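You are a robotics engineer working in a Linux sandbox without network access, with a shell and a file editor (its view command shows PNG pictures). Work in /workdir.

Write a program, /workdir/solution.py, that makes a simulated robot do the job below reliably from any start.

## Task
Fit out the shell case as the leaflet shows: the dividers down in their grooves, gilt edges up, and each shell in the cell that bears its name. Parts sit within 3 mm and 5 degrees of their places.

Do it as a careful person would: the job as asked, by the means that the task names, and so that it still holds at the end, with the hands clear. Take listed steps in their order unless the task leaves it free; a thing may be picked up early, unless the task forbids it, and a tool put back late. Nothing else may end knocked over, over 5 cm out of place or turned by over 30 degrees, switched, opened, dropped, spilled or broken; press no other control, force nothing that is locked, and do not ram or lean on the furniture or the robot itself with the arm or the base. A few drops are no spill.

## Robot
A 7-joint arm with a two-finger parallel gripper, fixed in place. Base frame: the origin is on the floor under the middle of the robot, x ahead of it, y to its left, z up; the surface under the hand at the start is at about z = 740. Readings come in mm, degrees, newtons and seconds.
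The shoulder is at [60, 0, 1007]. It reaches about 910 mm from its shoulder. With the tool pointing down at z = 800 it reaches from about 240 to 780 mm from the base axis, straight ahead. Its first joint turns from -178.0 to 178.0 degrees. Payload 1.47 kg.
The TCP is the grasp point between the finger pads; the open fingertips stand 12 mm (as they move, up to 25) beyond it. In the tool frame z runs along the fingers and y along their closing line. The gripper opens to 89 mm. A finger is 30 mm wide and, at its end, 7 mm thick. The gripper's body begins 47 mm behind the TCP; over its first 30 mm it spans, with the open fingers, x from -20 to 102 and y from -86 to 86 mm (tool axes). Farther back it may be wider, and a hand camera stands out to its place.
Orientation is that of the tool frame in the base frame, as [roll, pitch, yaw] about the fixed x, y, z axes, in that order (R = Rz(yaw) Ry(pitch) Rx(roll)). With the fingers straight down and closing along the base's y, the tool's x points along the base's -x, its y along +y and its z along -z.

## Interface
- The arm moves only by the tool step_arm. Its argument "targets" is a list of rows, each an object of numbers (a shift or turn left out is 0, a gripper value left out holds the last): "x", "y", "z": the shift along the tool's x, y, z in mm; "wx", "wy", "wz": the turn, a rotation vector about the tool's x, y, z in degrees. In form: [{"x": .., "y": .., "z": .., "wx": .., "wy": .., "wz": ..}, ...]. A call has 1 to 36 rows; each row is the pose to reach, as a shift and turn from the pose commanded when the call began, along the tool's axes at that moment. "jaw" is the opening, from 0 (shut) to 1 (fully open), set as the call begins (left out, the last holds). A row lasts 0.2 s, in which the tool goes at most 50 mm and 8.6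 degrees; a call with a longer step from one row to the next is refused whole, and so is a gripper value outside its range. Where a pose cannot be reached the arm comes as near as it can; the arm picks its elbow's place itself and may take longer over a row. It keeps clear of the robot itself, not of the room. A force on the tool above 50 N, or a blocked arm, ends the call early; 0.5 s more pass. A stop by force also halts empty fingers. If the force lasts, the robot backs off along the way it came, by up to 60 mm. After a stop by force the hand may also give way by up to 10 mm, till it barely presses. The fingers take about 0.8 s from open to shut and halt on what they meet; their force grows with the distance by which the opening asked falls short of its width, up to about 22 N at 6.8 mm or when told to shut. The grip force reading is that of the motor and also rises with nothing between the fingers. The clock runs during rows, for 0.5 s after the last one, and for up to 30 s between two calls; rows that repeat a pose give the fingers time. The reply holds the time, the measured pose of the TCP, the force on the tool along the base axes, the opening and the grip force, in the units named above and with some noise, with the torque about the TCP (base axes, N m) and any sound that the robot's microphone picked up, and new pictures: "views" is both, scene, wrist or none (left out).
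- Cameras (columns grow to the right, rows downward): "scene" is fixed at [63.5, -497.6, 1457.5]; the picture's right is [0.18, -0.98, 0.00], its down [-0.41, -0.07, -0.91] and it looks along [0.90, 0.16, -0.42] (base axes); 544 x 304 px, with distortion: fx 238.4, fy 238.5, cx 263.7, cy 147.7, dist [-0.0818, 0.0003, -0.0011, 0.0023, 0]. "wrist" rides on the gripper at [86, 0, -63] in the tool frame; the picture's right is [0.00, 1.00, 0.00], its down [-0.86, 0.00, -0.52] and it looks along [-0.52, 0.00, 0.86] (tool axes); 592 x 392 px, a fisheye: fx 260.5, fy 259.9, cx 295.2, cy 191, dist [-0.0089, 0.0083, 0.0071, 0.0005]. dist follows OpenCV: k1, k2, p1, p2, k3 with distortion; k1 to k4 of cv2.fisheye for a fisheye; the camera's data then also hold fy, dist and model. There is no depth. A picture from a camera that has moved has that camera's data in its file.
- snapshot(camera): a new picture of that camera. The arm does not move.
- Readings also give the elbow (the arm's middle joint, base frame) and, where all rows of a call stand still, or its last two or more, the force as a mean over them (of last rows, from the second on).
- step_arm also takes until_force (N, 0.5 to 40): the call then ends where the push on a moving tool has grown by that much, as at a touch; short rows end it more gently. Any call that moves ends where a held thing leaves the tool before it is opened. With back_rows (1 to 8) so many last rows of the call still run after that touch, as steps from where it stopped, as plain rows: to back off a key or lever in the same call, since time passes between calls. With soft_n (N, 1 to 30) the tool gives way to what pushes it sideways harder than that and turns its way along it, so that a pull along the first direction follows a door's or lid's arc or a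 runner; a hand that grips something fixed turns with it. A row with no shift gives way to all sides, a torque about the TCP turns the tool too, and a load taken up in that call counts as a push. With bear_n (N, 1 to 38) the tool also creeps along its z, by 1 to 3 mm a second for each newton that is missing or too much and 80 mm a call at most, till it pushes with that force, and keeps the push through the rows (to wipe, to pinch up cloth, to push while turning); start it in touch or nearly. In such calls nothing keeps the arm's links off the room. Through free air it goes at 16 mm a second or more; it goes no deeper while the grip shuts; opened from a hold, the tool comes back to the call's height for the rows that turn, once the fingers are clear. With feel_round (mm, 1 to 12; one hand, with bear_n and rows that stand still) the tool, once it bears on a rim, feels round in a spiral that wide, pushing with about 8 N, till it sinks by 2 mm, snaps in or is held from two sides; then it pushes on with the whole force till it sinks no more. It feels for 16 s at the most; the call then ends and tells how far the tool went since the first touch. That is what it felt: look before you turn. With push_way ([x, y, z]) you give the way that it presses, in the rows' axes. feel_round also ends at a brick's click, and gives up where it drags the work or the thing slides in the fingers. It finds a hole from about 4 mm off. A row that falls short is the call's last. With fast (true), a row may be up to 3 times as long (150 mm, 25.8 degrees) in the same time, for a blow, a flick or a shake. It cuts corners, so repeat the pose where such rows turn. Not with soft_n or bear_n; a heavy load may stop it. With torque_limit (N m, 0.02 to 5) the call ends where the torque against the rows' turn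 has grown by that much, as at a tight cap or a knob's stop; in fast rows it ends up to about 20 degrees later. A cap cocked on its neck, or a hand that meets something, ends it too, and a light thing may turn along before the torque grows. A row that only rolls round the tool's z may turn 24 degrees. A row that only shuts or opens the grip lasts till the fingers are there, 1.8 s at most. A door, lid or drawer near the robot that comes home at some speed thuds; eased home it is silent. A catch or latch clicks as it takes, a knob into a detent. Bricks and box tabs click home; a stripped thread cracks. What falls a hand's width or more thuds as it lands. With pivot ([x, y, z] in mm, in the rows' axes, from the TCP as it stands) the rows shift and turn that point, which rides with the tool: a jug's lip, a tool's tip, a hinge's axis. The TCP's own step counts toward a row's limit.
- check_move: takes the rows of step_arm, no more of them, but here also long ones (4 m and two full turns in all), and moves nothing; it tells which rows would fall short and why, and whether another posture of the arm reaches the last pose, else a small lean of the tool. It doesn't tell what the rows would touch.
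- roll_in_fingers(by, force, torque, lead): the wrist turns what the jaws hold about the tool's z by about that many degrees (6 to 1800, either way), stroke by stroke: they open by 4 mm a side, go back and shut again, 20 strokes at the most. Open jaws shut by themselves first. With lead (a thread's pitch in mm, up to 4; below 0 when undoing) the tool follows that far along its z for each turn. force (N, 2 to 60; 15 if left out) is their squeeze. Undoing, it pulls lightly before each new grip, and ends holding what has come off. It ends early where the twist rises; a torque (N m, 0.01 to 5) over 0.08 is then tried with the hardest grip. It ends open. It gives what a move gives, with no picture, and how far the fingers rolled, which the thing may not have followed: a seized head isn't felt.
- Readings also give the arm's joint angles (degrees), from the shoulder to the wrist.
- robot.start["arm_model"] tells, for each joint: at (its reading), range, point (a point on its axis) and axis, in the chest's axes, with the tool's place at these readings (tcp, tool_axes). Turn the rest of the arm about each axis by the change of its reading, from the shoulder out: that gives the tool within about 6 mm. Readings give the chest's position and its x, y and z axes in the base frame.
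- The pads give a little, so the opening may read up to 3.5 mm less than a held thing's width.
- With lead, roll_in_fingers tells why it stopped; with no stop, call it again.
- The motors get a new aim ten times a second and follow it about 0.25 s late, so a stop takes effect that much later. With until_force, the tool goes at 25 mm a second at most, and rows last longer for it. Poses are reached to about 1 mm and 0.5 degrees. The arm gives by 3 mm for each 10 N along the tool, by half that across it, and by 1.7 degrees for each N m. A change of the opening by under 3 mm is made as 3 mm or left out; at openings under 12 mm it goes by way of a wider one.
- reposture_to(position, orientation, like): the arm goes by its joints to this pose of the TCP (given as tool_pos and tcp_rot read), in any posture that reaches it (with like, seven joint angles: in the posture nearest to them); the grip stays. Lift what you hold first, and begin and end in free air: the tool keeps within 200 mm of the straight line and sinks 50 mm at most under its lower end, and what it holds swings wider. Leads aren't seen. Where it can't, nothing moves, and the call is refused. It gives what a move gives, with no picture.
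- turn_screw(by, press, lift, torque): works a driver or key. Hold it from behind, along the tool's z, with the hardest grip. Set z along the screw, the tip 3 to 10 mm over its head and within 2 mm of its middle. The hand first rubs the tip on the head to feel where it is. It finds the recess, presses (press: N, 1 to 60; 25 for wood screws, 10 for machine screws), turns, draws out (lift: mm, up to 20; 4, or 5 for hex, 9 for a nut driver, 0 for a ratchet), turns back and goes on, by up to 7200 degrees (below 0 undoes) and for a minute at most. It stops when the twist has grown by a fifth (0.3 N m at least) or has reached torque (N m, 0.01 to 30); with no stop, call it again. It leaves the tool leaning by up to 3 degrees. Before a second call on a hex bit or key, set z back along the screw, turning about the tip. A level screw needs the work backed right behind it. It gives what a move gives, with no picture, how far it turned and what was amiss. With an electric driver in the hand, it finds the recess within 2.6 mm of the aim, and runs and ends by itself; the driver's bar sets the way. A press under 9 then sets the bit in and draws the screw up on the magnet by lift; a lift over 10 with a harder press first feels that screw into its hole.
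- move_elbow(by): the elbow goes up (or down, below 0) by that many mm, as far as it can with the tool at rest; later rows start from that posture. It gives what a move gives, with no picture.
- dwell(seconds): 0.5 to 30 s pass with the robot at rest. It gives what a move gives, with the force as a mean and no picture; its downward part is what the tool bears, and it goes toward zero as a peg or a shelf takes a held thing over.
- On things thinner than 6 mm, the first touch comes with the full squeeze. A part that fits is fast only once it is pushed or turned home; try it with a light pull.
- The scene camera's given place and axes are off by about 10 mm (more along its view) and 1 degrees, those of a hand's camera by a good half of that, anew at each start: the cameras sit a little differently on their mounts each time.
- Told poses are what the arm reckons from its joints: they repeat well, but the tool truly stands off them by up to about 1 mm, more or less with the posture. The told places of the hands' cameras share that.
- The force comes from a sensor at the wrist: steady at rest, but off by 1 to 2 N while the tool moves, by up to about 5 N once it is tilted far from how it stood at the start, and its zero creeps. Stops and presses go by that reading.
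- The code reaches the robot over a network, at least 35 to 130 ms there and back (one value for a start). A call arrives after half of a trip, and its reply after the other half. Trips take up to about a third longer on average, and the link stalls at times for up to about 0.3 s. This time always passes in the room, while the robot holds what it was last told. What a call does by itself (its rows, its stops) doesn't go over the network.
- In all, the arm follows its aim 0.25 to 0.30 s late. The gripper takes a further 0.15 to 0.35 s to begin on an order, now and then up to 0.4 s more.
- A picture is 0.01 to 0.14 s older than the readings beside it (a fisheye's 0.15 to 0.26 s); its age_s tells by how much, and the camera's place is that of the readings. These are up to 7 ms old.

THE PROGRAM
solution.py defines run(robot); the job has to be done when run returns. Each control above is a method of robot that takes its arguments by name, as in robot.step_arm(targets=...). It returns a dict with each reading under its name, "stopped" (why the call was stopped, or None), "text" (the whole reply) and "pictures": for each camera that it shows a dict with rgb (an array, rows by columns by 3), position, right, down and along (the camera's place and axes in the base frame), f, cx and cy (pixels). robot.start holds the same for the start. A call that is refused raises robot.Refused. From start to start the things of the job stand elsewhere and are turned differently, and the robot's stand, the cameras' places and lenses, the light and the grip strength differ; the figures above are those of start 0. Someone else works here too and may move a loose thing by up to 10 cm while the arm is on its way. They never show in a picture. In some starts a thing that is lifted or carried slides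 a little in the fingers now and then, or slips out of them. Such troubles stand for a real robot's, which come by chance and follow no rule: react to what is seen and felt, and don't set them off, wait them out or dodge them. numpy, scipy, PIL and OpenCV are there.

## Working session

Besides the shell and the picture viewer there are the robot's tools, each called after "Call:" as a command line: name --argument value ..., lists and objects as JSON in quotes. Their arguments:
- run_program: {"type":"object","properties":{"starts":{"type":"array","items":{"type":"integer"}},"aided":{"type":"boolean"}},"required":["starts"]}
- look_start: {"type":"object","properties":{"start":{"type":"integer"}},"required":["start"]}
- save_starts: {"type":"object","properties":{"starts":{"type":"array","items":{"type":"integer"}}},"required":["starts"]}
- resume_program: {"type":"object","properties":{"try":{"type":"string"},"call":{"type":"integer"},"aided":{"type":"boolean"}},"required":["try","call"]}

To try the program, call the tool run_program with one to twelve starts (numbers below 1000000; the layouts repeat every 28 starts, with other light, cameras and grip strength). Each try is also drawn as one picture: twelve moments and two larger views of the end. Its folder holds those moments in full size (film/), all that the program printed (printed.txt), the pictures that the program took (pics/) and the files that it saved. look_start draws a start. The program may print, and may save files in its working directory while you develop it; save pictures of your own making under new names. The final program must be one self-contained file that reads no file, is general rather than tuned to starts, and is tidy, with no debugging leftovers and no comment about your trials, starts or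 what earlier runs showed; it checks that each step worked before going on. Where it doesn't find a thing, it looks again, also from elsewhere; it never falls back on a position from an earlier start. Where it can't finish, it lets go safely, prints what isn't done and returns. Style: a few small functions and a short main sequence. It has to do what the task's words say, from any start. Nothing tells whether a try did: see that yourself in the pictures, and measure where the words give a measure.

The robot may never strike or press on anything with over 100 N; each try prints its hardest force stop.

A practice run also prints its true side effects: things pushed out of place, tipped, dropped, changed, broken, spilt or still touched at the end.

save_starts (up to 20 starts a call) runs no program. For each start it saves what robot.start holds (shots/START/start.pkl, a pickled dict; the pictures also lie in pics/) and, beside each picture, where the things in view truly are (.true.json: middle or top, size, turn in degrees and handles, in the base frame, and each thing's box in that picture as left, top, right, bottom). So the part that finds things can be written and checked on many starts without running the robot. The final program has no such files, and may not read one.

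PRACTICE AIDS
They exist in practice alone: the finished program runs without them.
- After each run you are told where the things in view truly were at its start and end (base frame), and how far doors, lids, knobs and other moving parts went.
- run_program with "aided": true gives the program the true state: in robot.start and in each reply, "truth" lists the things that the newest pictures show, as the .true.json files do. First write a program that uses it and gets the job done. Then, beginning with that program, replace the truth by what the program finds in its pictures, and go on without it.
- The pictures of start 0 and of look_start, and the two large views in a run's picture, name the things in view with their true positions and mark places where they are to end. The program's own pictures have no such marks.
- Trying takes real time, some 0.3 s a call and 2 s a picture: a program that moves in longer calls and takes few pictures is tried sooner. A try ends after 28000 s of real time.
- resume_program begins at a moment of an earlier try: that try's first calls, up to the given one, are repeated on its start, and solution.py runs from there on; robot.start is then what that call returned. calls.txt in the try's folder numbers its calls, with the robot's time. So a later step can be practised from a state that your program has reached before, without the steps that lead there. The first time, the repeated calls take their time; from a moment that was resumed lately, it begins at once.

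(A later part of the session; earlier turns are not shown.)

```bash
cd /workdir && cat src/b_fit.py src/c_case.py
```

```text
# ---------------------------------------------------------------- finding things by colour

def tint(rgb):
    """Red over green, blue over green and brightness, all as logarithms."""
    red, green, blue = np.moveaxis(np.log(rgb + 12), -1, 0)
    return np.stack([red - green, blue - green, (red + green + blue) / 3], axis=-1)


def paint(usual, spread):
    """A function that tells how like this tint a colour is, from 0 to 1."""
    return lambda rgb: np.exp(-0.5 * np.sum(((tint(rgb) - usual) / spread) ** 2, axis=-1))


CLOTH = paint((-0.38, 0.00, 4.8), (0.12, 0.08, 1.0))
FELT = paint((-0.37, 0.29, 4.8), (0.16, 0.11, 1.0))
ROSEWOOD = paint((0.42, -0.15, 4.2), (0.22, 0.12, 0.7))
PAPER = paint((-0.03, -0.02, 5.3), (0.10, 0.08, 0.5))


def gold(rgb):
    return np.clip((np.minimum(rgb[..., 0], rgb[..., 1]) - rgb[..., 2] - 38) / 44, 0, 1)


def patch(half_x, half_y, x=0.0, y=0.0, step=2.0):
    return grid(pose_of(x, y, 0), half_x, half_y, step).reshape(-1, 3)


def border(half_x, half_y):
    return np.concatenate([patch(half_x, 0, y=side * half_y) for side in (-1, 1)]
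                          + [patch(0, half_y, x=side * half_x) for side in (-1, 1)])


def everywhere(points):
    return True


def search(view, pattern, area, half, step, turns, allowed=everywhere, telling=everywhere):
    """Where in the area a pattern of (paint, weight, spots) shows best; gives score and pose.

    Allowed tells where its middle may lie, and telling which points of the view count.
    """
    margin = int(max(np.linalg.norm(spots, axis=1).max() for *_, spots in pattern) / step) + 1
    points = grid(area, half[0] + margin * step, half[1] + margin * step, step)
    colours, seen = view.colours(points), view.sees(points) & telling(points)
    maps = {like: np.float32(like(colours) * seen) for like in {part[0] for part in pattern}}
    middles = points[margin:-margin, margin:-margin]
    wanted = allowed(middles)
    found = []
    for turn in turns:
        kernels = {like: np.zeros((2 * margin + 1,) * 2, np.float32) for like in maps}
        for like, weight, spots in pattern:
            cells = np.rint(to_world(pose_of(0, 0, 0, turn), spots) / step).astype(int) + margin
            np.add.at(kernels[like], (cells[:, 1], cells[:, 0]), weight / len(spots))
        scores = wanted * sum(cv2.matchTemplate(maps[p], kernels[p], cv2.TM_CCORR) for p in maps)
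        best = np.unravel_index(scores.argmax(), scores.shape)
        found.append((scores[best], pose_of(*middles[best], area[3] + turn)))
    return best_of(found)


def best_of(scored):
    return max(scored, key=lambda item: item[0])


# ---------------------------------------------------------------- measuring things by their edges

def edge(start, end, across, channel, spacing=4.0):
    """Rows of [point, direction, across, channel]; the colour channel rises across the edge."""
    start, end = np.array(start, float), np.array(end, float)
    points = np.linspace(start, end, max(int(np.linalg.norm(end - start) / spacing) + 1, 3))
    return np.array([[point, unit(end - start), across, channel] for point in points])


def trace(view, pose, edges, reach):
    """Look within reach (pixels) of each edge point; gives edges, pixels found and normals."""
    points = to_world(pose, edges[:, 0])
    pixels = view.project(points)
    along, across = (view.project(points + edges[:, i] @ axes(pose).T) - pixels for i in (1, 2))
    normals = unit(along)[:, ::-1] * [1, -1]
    normals *= np.sign(np.sum(normals * across, axis=1, keepdims=True))
    steps = np.arange(-reach - 3, reach + 3.1, 0.5)
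    lines = pixels[:, None] + normals[:, None] * steps[:, None]
    profiles = np.einsum("nkc,nc->nk", sample(view.rgb, lines), edges[:, 3])
    rise = ndimage.gaussian_filter1d(profiles, 1.8, order=1)[:, 5:-5]
    peak = rise[:, 1:-1].argmax(axis=1) + 1
    before, top, after = (rise[np.arange(len(peak)), peak + i] for i in (-1, 0, 1))
    found = view.sees(points) & (top > 1.2) & (top >= np.maximum(before, after))
    shift = steps[peak + 5] + 0.25 * (before - after) / np.minimum(before - 2 * top + after, -1e-6)
    return edges[found], (pixels + normals * shift[:, None])[found], normals[found]


def fit(views, model, pose, freedom, reaches=(14, 6, 3), loose_mount=False):
    """Fit the model's edges to the views; gives the share that fits, and the pose.

    Freedom is how far each value of the pose may be off, along the pose's own axes. Blur may shift
    all gilt edges alike. The share is the smaller of those for edges that face along x and along y.
    """
    scale = np.r_[freedom, np.array([6, 6, 8, 1, 1, 1]) * loose_mount]
    mount, change = views[0].mount, np.zeros(13)

    def placed(change):
        for view in views:
            view.remount(compose(mount, (change[:12] * scale)[6:]))
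        return compose(pose, (change[:12] * scale)[:6])

    def misses(change):
        place = placed(change)
        return np.concatenate([
            np.sum((view.project(to_world(place, found[:, 0])) - pixels) * normals, axis=1)
            + 0.3 * change[12] * np.trunc(found[:, 3, 2])
            for view, (found, pixels, normals) in zip(views, traces)])

    def count(edges):
        return np.bincount(np.abs(edges[:, 2, :2]).argmax(axis=1), minlength=2)

    place = pose
    for reach in reaches:
        edges = [model(to_local(place, view.position)) for view in views]
        traces = [trace(view, place, rows, reach) for view, rows in zip(views, edges)]
        change = optimize.least_squares(lambda c: np.r_[misses(c) * 6 / reach, c], change,
                                        loss="soft_l1" if reach > 4 else "cauchy", xtol=1e-4).x
        place = placed(change)
    in_view = sum(count(e[view.sees(to_world(place, e[:, 0]))]) for view, e in zip(views, edges))
    fitting = count(np.concatenate([found for found, *_ in traces])[np.abs(misses(change)) < 1])
    return (fitting / np.maximum(in_view, 3)).min(), place


# ---------------------------------------------------------------- the case and the leaflet

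RIM, FLOOR = 774.0, 746.7
OUTSIDE, INSIDE = np.array([130.0, 112.0]), np.array([118.0, 100.0])
CELL = np.array([81.0, 69.0])
WHOLE_TABLE = pose_of(560, 80, RIM), (340, 660)
GILT = np.array([0.5, 0.5, -1])
LEVEL = np.array([10, 10, 0, 3, 0, 0])
CASE = [(FELT, 0.4, patch(96, 78, step=6)), (ROSEWOOD, 0.4, border(124, 106)),
        (CLOTH, 0.2, border(146, 128))]
LEAFLET = [(PAPER, 0.6, patch(2, 204, x=6)), (CLOTH, 0.4, patch(4, 204, x=-9)),
           (PAPER, -0.1, patch(2, 8, 6, 224)), (PAPER, -0.1, patch(2, 8, 6, -224))]


def case_edges(eye, divided=False):
    """The edges of the case's rim as seen from eye (origin on the rim), and of its gilt grid."""
    edges = []
    for axis, side in itertools.product((0, 1), (-1, 1)):
        out, along, pitch = np.eye(3)[axis] * side, np.eye(3)[1 - axis], CELL[1 - axis]
        lines = [(OUTSIDE[axis], (-1, eye @ out < OUTSIDE[axis], 0)), (INSIDE[axis], (1, 0, -0.5))]
        lines += [(CELL[axis] / 2 - 3 * face, face * GILT) for face in (-1, 1)] * divided
        for (offset, channel), cell in itertools.product(lines, (-1, 0, 1)):
            middle, half = out * offset + along * pitch * cell, along * (pitch / 2 - 8)
            edges.append(edge(middle - half, middle + half, out, channel))
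    return np.concatenate(edges)


def in_case(case, points, margin=0):
    return np.all(np.abs(to_local(case, points)[..., :2]) < OUTSIDE + margin, axis=-1)


def cell_middle(case, points):
    """The middle of the nearest cell, in the case's frame."""
    return np.clip(np.rint(to_local(case, points)[..., :2] / CELL), -1, 1) * CELL


def against_ground(view, case, points):
    """Which points the camera sees against the cloth or a cell's floor, not the case's wood."""
    rays = points - view.position
    ends = [view.position + rays * (z - view.position[2]) / rays[..., 2:] for z in (FLOOR, RIM)]
    middle = cell_middle(case, ends[0])
    in_cell = [np.abs(to_local(case, end)[..., :2] - middle) < CELL / 2 - 4 for end in ends]
    return np.all(in_cell, axis=(0, -1)) | ~(in_case(case, ends[0], 2) | in_case(case, ends[1], 2))


def label_score(view, case):
    """How white the strips are where the names stand, if the case reads this way round."""
    strips = np.stack([patch(100, 3, y=row * CELL[1] + 25) for row in (-1, 0)])
    points = to_world(case - (RIM - FLOOR) * UP, strips)
    return np.sum(PAPER(view.colours(points)) * view.sees(points))


def spot_case(view):
    score, case = search(view, CASE, *WHOLE_TABLE, 5, range(0, 180, 4))
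    return case if score > 0.4 else None


def spot_leaflet(view):
    """How well the leaflet shows, and the middle of its lower front edge, heading into it."""
    return search(view, LEAFLET, pose_of(820, 100, TABLE), (150, 450), 3, range(-30, 31, 2))


# ---------------------------------------------------------------- keeping clear

def box(pose, half_x, half_y, height):
    """An obstacle that stands on the table: the pose of its middle, and its half sizes."""
    return pose_of(*pose[:2], TABLE + height / 2, pose[3]), np.array([half_x, half_y, height / 2])


def hand_points(gap):
    """Points on the fingers, their links, the hand's body and its camera, in the tool's frame."""
    tip, inner = -tip_length(gap), gap / 2
    blocks = [(np.linspace(-15, 15, 7), inner + np.array([0, 3.5, 7]), tip + np.arange(0, 37, 4)),
              ([-8, -3, 3, 8], [inner + 10.4, inner + 13.8], tip + np.arange(8, 37, 4)),
              ([-15, 0, 15], [inner + 14, inner + 24], [tip + 40]),
              ([-20, 0, 20], [0, inner + 20, inner + 42], [47, 85]),
              ([-40, 40], [0, 40], [80, 160, 240]), ([70, 104], [0, 22], [45, 85]),
              ([-85], [0, 25], [110, 190])]
    half = np.array([point for block in blocks for point in itertools.product(*block)])
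    return np.r_[half, half * [1, -1, 1]]


def clearance(pose, gap, obstacles):
    """How near the hand comes to any of the obstacles; below zero it runs into one."""
    points, nearest = to_world(pose, hand_points(gap)), np.inf
    for middle, half in obstacles:
        beyond = np.abs(to_local(middle, points)) - half
        gaps = np.linalg.norm(np.maximum(beyond, 0), axis=1) + np.minimum(beyond.max(axis=1), 0)
        nearest = min(nearest, gaps.min())
    return nearest


def walls(case, divided=True):
    """The case's walls, and its dividers, as obstacles."""
    lines = [(124, 0, 6, 112), (0, 106, 130, 6), *[(40.5, 0, 3, 100), (0, 34.5, 118, 3)] * divided]
    return [box(moved(case, x * side, y * side), half_x, half_y, RIM - TABLE)
            for x, y, half_x, half_y in lines for side in (-1, 1)]


def leaning_face(foot):
    """The leaflet as an obstacle, with some room to spare."""
    face = compose(foot + pose_of(0, 0, 0, 0, -25), pose_of(90, 0, 150))
    return face, np.array([100.0, 222.0, 170.0])


# ---------------------------------------------------------------- looking around

CRUISE = 850.0
SWERVES = sorted(itertools.product((0, 30, -30, 60, -60, -100, -150), (0, 0.5, 1)),
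                 key=lambda swerve: abs(swerve[0]) + 140 * swerve[1])
STATIONS = [pose_of(*(SHOULDER[:2] + out * heading(way)), z, way, pitch)
            for way, out, z, pitch in ((45, 540, 990, 33), (10, 540, 990, 33), (-25, 540, 990, 33),
                                       (-40, 400, 980, 0), (0, 400, 980, 0), (40, 400, 980, 0))]


class Bench:
    """The arm, and where things were last seen."""

    def __init__(self, robot):
        self.arm = Arm(robot)
        self.case = self.leaflet = self.rack = self.rack_middle = None
        self.taken_at = self.left_at = self.in_hand = None
        self.stood, self.standing = None, []
        self.rack_turn, self.roll_axis, self.divided = 0, 0, False
        self.shells, self.fallen, self.backs = {}, set(), {}

    def move_case(self, case):
        """Note a new place of the case, and of the shells that lie in it."""
        for shell, pose in self.shells.items():
            if in_case(self.case, pose[:3]):
                self.shells[shell] = compose(case, relative(self.case, pose))
        self.case = case

    def leave(self, place):
        """Note where the shell in the hand is left; if it is gone already, it has fallen."""
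        if not self.arm.holding:
            self.fallen.add(self.in_hand)
        self.shells[self.in_hand], self.in_hand = place, None

    def allows(self, pose, gap=FULL_GAP, spare=0.0):
        return reachable(pose, spare) and (
            self.leaflet is None or clearance(pose, gap, [leaning_face(self.leaflet)]) > 0)

    def route(self, start, goal):
        """Poses by way of which the tool crosses over: straight, swerving, or leaning less."""
        steps = np.linspace(0, 1, 6)[1:, None]
        for spare, (out, upright), part in itertools.product((8, 0), SWERVES, (0.25, 0)):
            vias = [start + t * (goal - start) for t in (part, 1 - part)]
            vias = [via + pose_of(*out * heading(azimuth(via)), 2 * upright * via[4], 0,
                                  -upright * via[4]) for via in vias]
            legs = [(start, vias[0], 0), (*vias, spare), (goal, vias[1], 0)]
            if all(self.allows(pose, self.arm.gap, margin)
                   for a, b, margin in legs for pose in a + steps * (b - a)):
                return vias if out or upright else []
        return []

    def travel(self, goal, height):
        """Rise to the height, cross over, and go on to the goal."""
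        arm = self.arm
        ends = [np.r_[p[:2], max(p[2], height), p[3:]] for p in (arm.aim, goal)]
        for pose in (ends[0], *self.route(*ends), ends[1], goal):
            if np.abs(pose - arm.aim).max() > 0.05:
                arm.go(pose)
        arm.aim = arm.aim + 0.3 * (arm.pose - arm.aim)

    def look_from(self, pose):
        arm = self.arm
        joints = arm.reply["joint angles"]
        if not arm.holding and (abs(joints[2]) > 50 or joints[5] < 0):
            way = azimuth(arm.aim)
            arm.slide(np.r_[arm.aim[:2], max(arm.aim[2], CRUISE), arm.aim[3:]])
            arm.slide(pose_of(*(SHOULDER[:2] + 420 * heading(way)), 960, way))
            arm.straighten()
        self.travel(pose, CRUISE)
        return self.arm.look()

    def look_down(self, target, height, pitches=(25, 33, 15, 5), yaws=None):
        """Look with the camera at this height straight over the target, or as near as it gets."""
        yaws = azimuth(target) + np.array([0, 40, -40, 80, -80]) if yaws is None else yaws
        for back, yaw, pitch in itertools.product(range(0, 301, 20), yaws, pitches):
            pose = unwound(pose_of(*target[:2], TABLE + height, yaw, pitch))
            pose[:3] -= axes(pose) @ [86, 0, 63] + np.r_[back * heading(azimuth(target)), 0]
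            if pose[2] > RIM + 35 and self.allows(pose):
                return self.look_from(pose)
        raise Trouble("there is no place to look from")

    def seek(self, what, spot, near=None, views=()):
        """Try spot on the views at hand, from over the last known place, then from all around."""
        close = (self.look_down(near, 260) for _ in range(near is not None))
        for view in itertools.chain(views, close, map(self.look_from, STATIONS)):
            found = spot(view)
            if found is not None:
                return found
        raise Trouble(f"{what} is not to be seen")


def calibrate(bench):
    """Look at the case from all sides, for its place and the true mounting of the camera."""
    for _ in range(4):
        rough = bench.seek("the case", spot_case, bench.case, [bench.look_down(bench.case, 250)])
        views = [bench.look_down(rough, 250)]
        for turn, height, ahead, left in ((-120, 900, -10, 0), (-120, 835, -25, 0), (0, 835, -25, 0),
                                          (0, 880, -25, -140), (0, 920, 0, 0), (0, 880, -25, 140),
                                          (120, 900, -10, 0), (120, 835, -25, 0)):
            pose = moved(pose_of(*rough[:2], height, azimuth(rough) + turn), ahead, left)
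            if bench.allows(pose):
                views.append(bench.look_from(pose))
        share, case = fit(views, case_edges, rough, LEVEL, (20, 10, 5, 3), loose_mount=True)
        bench.case = max((case, moved(case, turn=180)), key=lambda c: label_score(views[0], c))
        if share > 0.8:
            bench.arm.mount = views[0].mount
            return
    raise Trouble("the case cannot be measured")


def get_bearings(bench):
    views = []
    for pose in STATIONS:
        views.insert(0, bench.look_from(pose))
        score, foot = best_of(map(spot_leaflet, views))
        if score > 0.9 - 0.08 * len(views) and len(views) > 1:
            break
    else:
        raise Trouble("the leaflet is not to be seen")
    bench.leaflet, bench.case = foot, bench.seek("the case", spot_case, views=views)
    calibrate(bench)


def sees_case(bench, view):
    """Measure the case anew in this view. False if it is not where it was."""
    share, case = fit([view], lambda eye: case_edges(eye, bench.divided), bench.case,
                      [10, 10, 2, 3, 0.5, 0.5])
    if share > 0.55:
        bench.move_case(pose_of(*case[:2], RIM, case[3]))
    return share > 0.55


def find_case(bench):
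    """Look down on the case and measure it, wherever it stands now."""
    for _ in range(3):
        view = bench.look_down(bench.case, 230)
        if sees_case(bench, view):
            return view
        bench.move_case(aligned(bench.seek("the case", spot_case, bench.case, [view]), bench.case[3]))
    raise Trouble("the case cannot be measured")


def close_on(bench, gap, what):
    """Close the fingers to this gap, and check that they hold something."""
    bench.taken_at = bench.arm.aim
    bench.arm.open_to(gap)
    if not bench.arm.holding:
        raise Trouble(f"the fingers did not get {what}")


def withdraw(arm):
    arm.slide(np.r_[arm.aim[:2], max(arm.aim[2], RIM + 40), arm.aim[3:]], 12)


def let_go(bench):
    """Set down whatever is held where it was taken from, and lift the hand clear."""
    arm = bench.arm
    try:
        if arm.holding:
            if distance(arm.aim, bench.taken_at) > 3:
                bench.travel(bench.taken_at + 50 * UP, CRUISE)
            arm.feel_down(bench.taken_at, 2)
    except Trouble:
        arm.feel_down(np.r_[arm.aim[:2], TABLE, arm.aim[3:]], 0)
    bench.left_at = arm.pose
    if bench.in_hand:
        bench.leave(pose_of(*arm.pose[:2], TABLE))
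    if arm.holding:
        arm.open_to(arm.gap + 5)
    withdraw(arm)
```

```bash
cd /workdir && cat src/e_shellsee.py src/f_shellmove.py
```

```text
# ---------------------------------------------------------------- the shells

def arc(half_x, half_y, angles, x=0.0, y=0.0):
    return heading(np.array(angles)).T * [half_x, half_y] + [x, y]


def mirrored(*half):
    return np.r_[half, np.array(half[::-1]) * [1, -1]]


def fivefold(*points):
    return np.concatenate([np.array(points) @ [heading(a), heading(a + 90)] for a in range(0, 360, 72)])


class Shell:
    """A kind of shell, in the frame in which the leaflet shows it.

    Level is the height of its outline. Where the outline fits in several turns, the light marks
    (or dark ones, with a contrast of -1) tell them apart.
    """

    def __init__(self, name, cell, colour, height, level, outline, turns=1, marks=(), contrast=1):
        self.name, self.cell, self.height, self.level = name, CELL * cell, height, level
        self.turns, self.marks, self.contrast = turns, np.array(marks), contrast
        self.colour = np.float32(colour)
        ring = np.r_[outline, outline[:1]]
        along = np.r_[0, np.cumsum(np.linalg.norm(np.diff(ring, axis=0), axis=1))]
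        steps = np.linspace(0, along[-1], 80, endpoint=False)
        self.outline = np.c_[tuple(np.interp(steps, along, ring[:, i]) for i in (0, 1)) + (0 * steps,)]
        self.inward = unit(np.cross(UP[:3], np.gradient(self.outline, axis=0)))
        self.inward *= -np.sign(np.sum(self.inward * self.outline))
        length, width = np.ptp(self.outline[:, :2], axis=0)
        self.slender, self.wide = length > 1.3 * width, width > 48
        self.facet = -5.7 * (name == "whelk")
        self.holds = np.array((0, 180) if self.slender else (90, 270)) + self.facet
        self.waist = -13 if name == "turret" else -99
        self.rolls = name in ("whelk", "turret", "olive")
        self.paint = paint(tint(self.colour), (0.12 + 0.2 * (name == "starfish"), 0.13, 0.6))

    def upset(self):
        """The shell as it may show after a fall: its rim on top, in the colours of either side."""
        other = copy.copy(self)
        belly = paint(tint(np.float32(BELLIES.get(self.name, self.colour))), (0.1, 0.08, 0.5))
        other.paint = lambda rgb: np.maximum(self.paint(rgb), belly(rgb))
        other.level, other.turns = self.height, 1
        return other

    def pattern(self, like):
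        body = np.concatenate([self.outline * size for size in (0.3, 0.55, 0.7, 0.85)])
        return [(like, 1, body), (like, -0.7, self.outline - 4 * self.inward)]

    def against(self, ground):
        """A function that tells the shell (1) from this ground (0), in light or shadow."""
        way = unit(self.colour - (self.colour @ unit(ground)) * unit(ground))
        full = min(0.7 * unit(self.colour) @ way, 0.28)
        return lambda rgb: np.clip(rgb @ way / (np.linalg.norm(rgb, axis=-1) + 20) / full, 0, 1)


Sighting = collections.namedtuple("Sighting", "score share size pose")
BELLIES = {"cockle": (205, 203, 175), "cowrie": (135, 119, 106)}
ROUND = range(0, 360, 10)
SHELLS = [
    Shell("scallop", (-1, 1), (220, 148, 160), 15, 2, mirrored(
        (24.3, 14.7), (18, 15), (15.3, 13), (2, 27.3), (-6, 26.8), (-13.7, 23.3), (-20.2, 16.3),
        (-23.7, 8), (-24.5, 1))[:, ::-1]),
    Shell("whelk", (0, 1), (205, 142, 80), 27, 13, mirrored(
        (-29.3, 0.7), (-12, 6.7), (3.5, 14), (12.5, 15), (16, 11), (20, 10), (29.3, 0.5))),
    Shell("cockle", (1, 1), (165, 149, 111), 19, 3, arc(21.9, 23.9, ROUND), 360, np.concatenate(
        [arc(21.8 * f, 23.9 * f, np.arange(2.2, 360, 12), y=10.7 * (1 - f))
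         for f in np.arange(0.35, 0.83, 0.05)])),
    Shell("cowrie", (-1, 0), (88, 58, 44), 20, 8, mirrored(
        (-23.7, 3), (-21, 8.5), (-15.3, 12.7), (-7, 15.3), (2, 15), (13.3, 12), (19.3, 8), (23.8, 2)),
        2, [(-19.3, 5.3), (8.5, 9), (8.4, 0), (-15.2, 6.7), (13.8, 7.1), (-1.9, 6.5), (-7.9, -1.9)]),
    Shell("starfish", (0, 0), (155, 42, 32), 14, 3, fivefold((27.5, 0), (21.3, 4), (10.2, 7.4), (10.4, 19)),
          5, [(-13.9, 11.6), (14.1, 0.4), (4.5, -8.1), (-12.4, 5.8), (8.2, -1.9), (-0.7, 8.1), (8.8, -16.4)]),
    Shell("moon snail", (1, 0), (160, 176, 190), 21, 6, arc(19.9, 19.9, ROUND), 360, np.r_[
        arc(15.2, 15.2, range(85, 167, 4)), arc(10.1, 10.1, range(230, 358, 8), x=1.9)], -1),
    Shell("turret", (-1, -1), (210, 203, 128), 18, 9, mirrored(
        (-31.5, 1), (-30.3, 3.3), (-26.5, 5.3), (-23.5, 9.3), (-20.5, 10.3), (18, 3.5), (31.5, 0.7))),
    Shell("urchin", (0, -1), (135, 172, 128), 22, 8, arc(20.9, 20.9, ROUND), 360, np.r_[
        fivefold(*np.concatenate([arc(r, r, (3, 21)) for r in (11, 15)])),
        [(14.9, 11.1), (-0.7, -18.9), (18.4, -3.7), (1.6, 7.7), (-5.1, -17.2), (11.7, -6.9),
         (-14.4, -7.2), (7, 11.6)]]),
    Shell("olive", (1, -1), (122, 100, 165), 20, 10, mirrored(
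        (-25.8, 1), (-24.3, 3.7), (-16.7, 8), (-3.5, 10.5), (8, 11), (15.7, 9), (18.5, 5), (25.8, 0.5))),
]


def ground_colour(view, pose):
    around = view.colours(grid(pose, 36, 36, 3)).reshape(-1, 3)
    return np.average(around, axis=0, weights=CLOTH(around) + FELT(around) + 1e-9)


def settle(view, shell, solid, pose, telling):
    """Lay the outline on the edge of the solid patch; gives the share that fits, size and pose."""
    soft = cv2.GaussianBlur(solid(view.colours(grid(pose, 44, 44, 0.5))), (0, 0), 2.6)
    outline = shell.outline[telling(to_world(pose, shell.outline - 2 * shell.inward))]

    def misses(change):
        places = to_world(pose_of(*change[:2], 0, change[2]), outline * (1 + change[3] / 25))
        return np.r_[ndimage.map_coordinates(soft, (places[:, 1::-1].T + 44) * 2, order=1) - 0.6,
                     change / 50]

    best = optimize.least_squares(misses, np.zeros(4), loss="cauchy", f_scale=0.12)
    share = np.sum(np.abs(best.fun[:-4]) < 0.17) / max(len(outline), 50)
    return share, 1 + best.x[3] / 25, moved(pose, *best.x[:2], turn=best.x[2])


def turn_by_marks(view, shell, pose):
    """Of the turns that the outline allows, the one in which the shell's marks show best."""
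    dome = grid(np.zeros(6), 32, 32, 0.25)
    bulge = 1 - np.sum((dome[..., :2] / shell.outline[:, :2].max(axis=0)) ** 2, axis=-1)
    dome[..., 2] = (shell.height - shell.level) * np.sqrt(np.maximum(bulge, 0))
    shade = np.log(view.colours(to_world(pose, dome))[..., 1] + 12)
    detail = cv2.GaussianBlur(shade, (0, 0), 1.5) - cv2.GaussianBlur(shade, (0, 0), 8)
    turns = np.arange(0, 360, 360 / shell.turns)
    marks = np.stack([shell.marks @ [heading(turn), heading(turn + 90)] for turn in turns])
    scores = [shell.contrast * sample(detail, (marks + shift[:2] + 32) * 4).mean(axis=1)
              for shift in patch(0.3, 0.3, step=0.3)]
    return moved(pose, turn=turns[np.max(scores, axis=0).argmax()])


def measure_shell(view, shell, near, case):
    """How well the shell's colour and outline show near there, its apparent size and its pose.

    Both near and the pose are at the height of what the shell lies on.
    """
    def telling(points):
        return against_ground(view, case, points)

    score, pose = search(view, shell.pattern(shell.paint), near + shell.level * UP, (16, 16), 2,
                         range(0, 360, 15), telling=telling)
    solid = shell.against(ground_colour(view, pose))
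    rims = [(solid, side, shell.outline + 1.5 * side * shell.inward) for side in (1, -1)]
    pose = search(view, shell.pattern(solid) + rims, pose, (10, 10), 0.5, range(0, 360, 4),
                  telling=telling)[1]
    share, size, pose = settle(view, shell, solid, pose, telling)
    if shell.turns > 1:
        pose = turn_by_marks(view, shell, pose)
    return Sighting(score, share, size, pose - shell.level * UP)


def spot_shell(view, shell, case, shunned):
    """Where the shell's colour shows best, on the cloth or in the case, away from shunned places."""
    def best_in(area, half, inside, extra):
        def allowed(points):
            apart = [np.hypot(*np.moveaxis(points - pose[:3], -1, 0)[:2]) > 18 for pose in shunned]
            return np.all([in_case(case, points) == inside, *apart], axis=0)

        return search(view, shell.pattern(shell.paint) + extra, area - 20 * UP, half, 3,
                      range(0, 360 // shell.turns, 20), allowed,
                      lambda points: against_ground(view, case, points))

    outside, spot = best_in(*WHOLE_TABLE, False, [(CLOTH, 0.5, border(38, 38))])
    return best_of([(outside - 0.45, spot), best_in(case, INSIDE, True, [])])


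def speckles(view, shell, pose):
    """The fine pattern on the back of a shell that is round like a barrel."""
    back = grid(np.zeros(6), 20, 8, 0.4)
    bulge = np.sqrt(np.maximum(shell.level ** 2 - back[..., 1] ** 2, 0))
    back[..., 2] = shell.level + bulge * (1 - (back[..., 0] / 32) ** 2)
    shade = np.log(view.colours(to_world(pose, back))[..., 1] + 12)
    detail = cv2.GaussianBlur(shade, (0, 0), 1) - cv2.GaussianBlur(shade, (0, 0), 2.5)
    detail -= detail.mean(axis=1, keepdims=True)
    return np.tanh(detail / np.abs(detail).mean())


def silhouette(bench, view, shell, near):
    """The points that the shell covers as seen from above, however it lies; none if it is absent."""
    points = grid(near + 12 * UP, 70, 70, 1)
    colours, telling = view.colours(points), against_ground(view, bench.case, points)
    like = shell.paint(colours)
    solid = shell.against(ground_colour(view, near))(colours) > 0.6
    solid &= telling & (CLOTH(colours) + FELT(colours) < 0.3)
    solid &= (np.abs(to_local(bench.rack_middle, points)[..., :2]) > RACK).any(axis=-1)
    for other, pose in bench.shells.items():
        if other.name != shell.name:
            foreign = (distance(points.T, pose).T < 38) & (other.paint(colours) > like)
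            solid, like = solid & ~foreign, like * ~foreign
    heart = ndimage.gaussian_filter(like * telling, 4) * (distance(points.T, near).T < 22)
    if heart.max() < 0.3:
        return np.zeros((0, 3))
    away = ndimage.distance_transform_edt(heart < heart.max())
    core = (ndimage.distance_transform_edt(solid) > 4.5) & (away < 24) | (away < 3)
    likely = (solid & (PAPER(colours) < 0.1) | (like > 0.3)) & (away < 36)
    labels = np.select([core, likely, away < 48], [cv2.GC_FGD, cv2.GC_PR_FGD, cv2.GC_PR_BGD])
    shades = np.clip((tint(colours) - [0, 0, 4.2]) * [90, 90, 40] + 128, 0, 255)
    labels = cv2.grabCut(np.uint8(shades), np.uint8(labels), None, None, None, 2,
                         cv2.GC_INIT_WITH_MASK)[0]
    parts = ndimage.label(ndimage.binary_opening(labels % 2, np.ones((3, 3))))[0]
    return points[parts == parts[away == 0].max()]


# ---------------------------------------------------------------- moving the shells

LAY = -4.0
PLAY = 1.6


def shell_place(case, shell, lay=LAY):
    """Where the leaflet shows the shell: in the middle of its cell, a little below the name."""
    middle = (shell.outline.min(axis=0) + shell.outline.max(axis=0)) / 2
    return compose(case, pose_of(shell.cell[0] - middle[0], shell.cell[1] + lay, FLOOR - RIM))


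class Grip:
    """A hold on a shell: the tool's pose in the shell's frame, with the tips on the ground.

    A slender shell that is taken askew turns square to the fingers as they close.
    """

    def __init__(self, shell, turn, pitch):
        square = pose_of(0, 0, 0, 180 * round(turn / 180) + shell.facet if shell.slender else turn)
        spots = to_local(square, shell.outline[shell.outline[:, 0] > shell.waist])
        touches = [spots[side > side.max() - 0.2] for side in (-spots[:, 1], spots[:, 1])]
        forked = any(np.diff(np.sort(touch[:, 0])).max(initial=0) > 10 for touch in touches)
        right, left = (touch.mean(axis=0) for touch in touches)
        spread, (ahead, aside, _) = abs(left[0] - right[0]), (left + right) / 2
        behind = min(shell.level / np.tan(np.radians(2 * pitch + 0.01)), 15)
        slack = max(min(behind - 8 - spread / 2, abs(ahead)), 0)
        if shell.waist > -30:
            ahead, slack = (shell.waist + 15) * heading(square[3])[0], 0
        middle = moved(square, ahead - slack * np.sign(ahead), aside, turn=turn - square[3])
        spots = to_local(middle, shell.outline)
        self.middle, self.skew, self.width = middle, abs(turn - square[3]), left[1] - right[1]
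        self.span = 2 * np.abs(spots[np.abs(spots[:, 0]) < 22, 1]).max()
        self.square = spread < 1.5 and not forked
        self.sound = self.skew <= 54 and spread <= 2 * behind + 3 and not (forked and pitch)
        self.pose = compose(moved(middle, -behind) + pose_of(0, 0, 0, 0, pitch),
                            pose_of(15, 0, tip_length(self.width)))

    def on(self, pose):
        return unwound(compose(pose, self.pose))


def first_clear(start, end, gap, obstacles, margin=0.5):
    """The first pose on the way from start to end at which the hand is clear; or None."""
    poses = np.linspace(start, end, int(2 * np.linalg.norm((end - start)[:3])) + 2)
    return next((pose for pose in poses if clearance(pose, gap, obstacles) > margin), None)


def surroundings(bench, shell):
    """Everything that the hand has to keep off while it handles this shell."""
    others = [box(pose, *np.abs(other.outline[:, :2]).max(axis=0) + 1, pose[2] - TABLE + other.height)
              for other, pose in bench.shells.items() if other is not shell and (
                  not in_case(bench.case, pose[:3]) or distance(pose, bench.shells[shell]) > 35)]
    return walls(bench.case) + others + [box(bench.rack_middle, *RACK, 15)]


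def opening(bench, shell, pose, grip):
    """How wide the fingers can be as they come down for this grip; None if they cannot come."""
    tool, obstacles = grip.on(pose), surroundings(bench, shell)
    if all(bench.allows(tool + up * UP, grip.span + 10) for up in (0, 50)):
        for room in (10, 7, 4):
            if all(clearance(tool + up * UP, grip.span + room, obstacles) > room / 5 - 0.7
                   for up in (0, 15, 30)):
                return grip.span + room
    return None


def entry(bench, shell, grip):
    """The lowest tool pose in the shell's cell at which the fingers can let go; or None."""
    tool = grip.on(shell_place(bench.case, shell, -1 if shell.slender else -2.5))
    tool = first_clear(tool, tool + (30 if shell.wide else 0) * UP, grip.width + PLAY,
                       walls(bench.case), 0.3)
    if tool is not None and all(bench.allows(tool + up * UP, grip.width) for up in (0, 40)):
        return tool
    return None


def direct_grip(bench, shell, pose):
    """A grip that takes the shell from this pose straight to its place; or None."""
    for pitch in (0, 10, 20):
        grips = [Grip(shell, turn, pitch) for turn in shell.holds]
        grips = [grip for grip in grips if grip.sound and opening(bench, shell, pose, grip)
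                 and entry(bench, shell, grip) is not None]
        if grips:
            return min(grips, key=lambda grip: abs(wrap(grip.on(pose)[3] - azimuth(pose))))
    return None


def spare_grips(bench, shell, pose):
    """All grips that can take the shell from this pose, the surest first."""
    grips = [(pitch, Grip(shell, turn, pitch))
             for turn in range(0, 360, 18) for pitch in range(0, 51, 10)]
    grips.sort(key=lambda item: item[0] + 1.5 * item[1].skew)
    return (grip for _, grip in grips if grip.sound and opening(bench, shell, pose, grip))


def take_shell(bench, shell, pose, grip):
    """Feel for the ground on both sides of the shell, grip it and lift it over the case's rim."""
    arm, tool, gap = bench.arm, grip.on(pose), opening(bench, shell, pose, grip)
    shorter = (tip_length(grip.width) - tip_length(gap)) * np.cos(np.radians(tool[4]))
    arm.open_to(gap)
    bench.travel(tool + 35 * UP, RIM + 40)
    ground = arm.feel_down(tool - shorter * UP, 3)
    if ground > 2:
        raise Trouble(f"the fingers came down on something by the {shell.name}")
    arm.go(tool + (ground - 0.3) * UP)
    close_on(bench, grip.width - 9, f"the {shell.name}")
    bench.in_hand = shell
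    dbg('  took', shell.name, 'turn', grip.pose[3], 'pitch', round(grip.pose[4]), 'w', round(grip.width, 1), 'open', round(gap, 1), 'gap', arm.gap, 'ground', round(ground, 1), arm.reply['force'])
    arm.go(tool + 48 * UP, 10)
    if not arm.holding:
        raise Trouble(f"the {shell.name} slipped out")


def come_free(arm, rest, gap):
    """Open and withdraw from a cell, but not while a finger leans on a divider and would lift it."""
    arm.open_to(gap)
    for _ in range(3):
        push = (arm.force - rest) @ axes(arm.aim)[:, 1]
        if abs(push) < 0.8:
            break
        dbg('  unload', round(push, 1), arm.reply['grip_force'])
        arm.slide(moved(arm.aim, left=0.5 * np.sign(push)))
    withdraw(arm)


def lay_in_cell(bench, shell, grip):
    """Lay the held shell in its place, or let it go as low over it as the fingers fit."""
    arm = bench.arm
    for _ in range(2):
        bench.travel(grip.on(shell_place(bench.case, shell)) + 42 * UP, 0)
        if sees_case(bench, arm.look()):
            break
        find_case(bench)
    tool, place = entry(bench, shell, grip), grip.on(shell_place(bench.case, shell))
    if tool is None:
        raise Trouble(f"the cell of the {shell.name} is out of reach")
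    arm.go(np.r_[tool[:2], place[2] + 36, tool[3:]])
    rest, height = arm.force, arm.feel_down(tool, 0 if shell.wide else 3)
    dbg('  laid', 'drop', round(tool[2] - place[2], 1), 'met', round(height, 1), arm.reply['force'], arm.gap)
    if height > 5 or not arm.holding:
        raise Trouble(f"the {shell.name} does not go into its cell")
    tool[2] = place[2] = arm.pose[2]
    nearest = first_clear(place, tool, arm.gap + PLAY, walls(bench.case), 0.1)
    if nearest is not None and not shell.wide:
        arm.go(nearest)
    bench.leave(shell_place(bench.case, shell))
    come_free(arm, rest, arm.gap + PLAY + shell.wide)


def free_spots(bench, shell, near):
    """A few bare places on the table, well within reach, the nearest first."""
    view = bench.look_down(pose_of(*(SHOULDER[:2] + 480 * heading(azimuth(near))), 0), 280)
    spots = [pose_of(*(SHOULDER[:2] + out * heading(way)), TABLE)
             for out in range(360, 601, 40) for way in range(-50, 61, 5)]
    taken = [pose for other, pose in bench.shells.items() if other is not shell]
    found = []
    for spot in sorted(spots, key=lambda spot: distance(spot, near)):
        around = grid(spot, 45, 45, 5)
        if (all(distance(spot, pose) > 80 for pose in taken) and not in_case(bench.case, spot[:3], 70)
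                and np.mean(CLOTH(view.colours(around)) * view.sees(around) > 0.3) > 0.97):
            found.append(spot)
    return found[:8]


def restage(bench, shell, pose, suits):
    """Lay the shell on a bare place, turned to suit the next step. False if there is no way."""
    grips = spare_grips(bench, shell, pose)
    first = next(grips, None)
    spots = free_spots(bench, shell, pose) if first else []
    for grip in itertools.chain([first], grips):
        for spot, turn in itertools.product(spots, sorted(range(-180, 180, 30), key=abs)):
            goal = moved(spot, turn=pose[3] + turn)
            square = moved(goal, turn=wrap(grip.pose[3] - shell.facet, 180) * shell.slender)
            if opening(bench, shell, goal, grip) and all(
                    suits(bench, shell, moved(square, turn=t)) for t in (-25, 0, 25)):
                take_shell(bench, shell, pose, grip)
                bench.travel(grip.on(goal) + 48 * UP, 0)
                set_down(bench, grip.on(goal), goal)
                return True
    return False


def set_down(bench, tool, place):
    """Lower the held shell till it touches the table, and let it go."""
    arm = bench.arm
    arm.feel_down(tool, 3)
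    bench.leave(place)
    arm.open_to(arm.gap + 8)
    withdraw(arm)


def pinches(bench, shell, pose, goal):
    """Ways to draw the shell to the goal by its flanks: worth, gap, width, first and last pose."""
    off, obstacles = relative(pose, goal), walls(bench.case)
    twist, shift = np.clip(wrap(off[3]), -30, 30), np.hypot(*off[:2])
    margin = 0.5 if shell.rolls else 1.3
    if shell.wide:
        goal, twist = moved(pose, *off[:2] * (1 + 1.2 / max(shift, 2))), twist + np.clip(twist / 2, -2, 2)
    for turn in shell.holds if shell.slender else range(0, 360, 18):
        grip = Grip(shell, turn, 0)
        ends = [grip.on(pose), grip.on(np.r_[goal[:3], pose[3] + twist, 0, 0])]
        ends[1][3] = ends[0][3] + twist
        gap = next((gap for gap in np.arange(grip.width + 8, 5, -1)
                    if all(clearance(end, gap, obstacles) > margin for end in ends)), 0)
        if gap and all(bench.allows(end + up * UP, gap) for end in ends for up in (0, 40)):
            along = abs(heading(turn + 90) @ off[:2]) / max(shift, abs(twist), 1)
            yield min(gap / grip.width, 1.1) + 0.4 * along, gap, grip.width, *ends


def draw_shell(bench, shell, pose, goal, choice):
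    """Draw the shell to the goal in its cell: pinched, nudged, or pressed on where it is flat."""
    arm = bench.arm
    ways = sorted(pinches(bench, shell, pose, goal), key=lambda way: -way[0])[:4]
    if not ways:
        raise Trouble(f"the {shell.name} cannot be reached in its cell")
    _, gap, width, start, end = ways[choice % len(ways)]
    arm.open_to(gap)
    bench.travel(start + 32 * UP, RIM + 40)
    rest = arm.force
    arm.slide(start - 2 * UP, 1.5, until_force=2.5)
    height = arm.pose[2] - start[2]
    dbg('  draw', 'turn', round(wrap(start[3] - pose[3])), 'gap', round(gap, 1), round(width, 1), 'h', round(height, 1), arm.force - rest, arm.gap, 0 + (height < 8 and not shell.wide))
    if shell.wide or height > 0.75 * shell.height:
        arm.follow(np.linspace(start, end, 7)[[0, 0, 0, 1, 2, 3, 4, 5, 6]] + height * UP, bear_n=3)
    elif height < 8 or shell.rolls:
        down = (height - 0.5 if height > 2 else 0.5) * UP
        arm.open_to(min(gap, width - 2) - 4, start + down)
        arm.follow(np.linspace(start, end, 9)[1:] + down)
        gap = min(arm.gap + PLAY, gap)
    else:
        end = np.r_[end[:3] + 0.4 * unit(end[:3] - start[:3] + 1e-6), start[3:]]
        arm.follow(np.linspace(start, end, 6)[[0, 1, 2, 3, 4, 5, 5]] + (height + 1) * UP)
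    come_free(arm, rest, gap)
```

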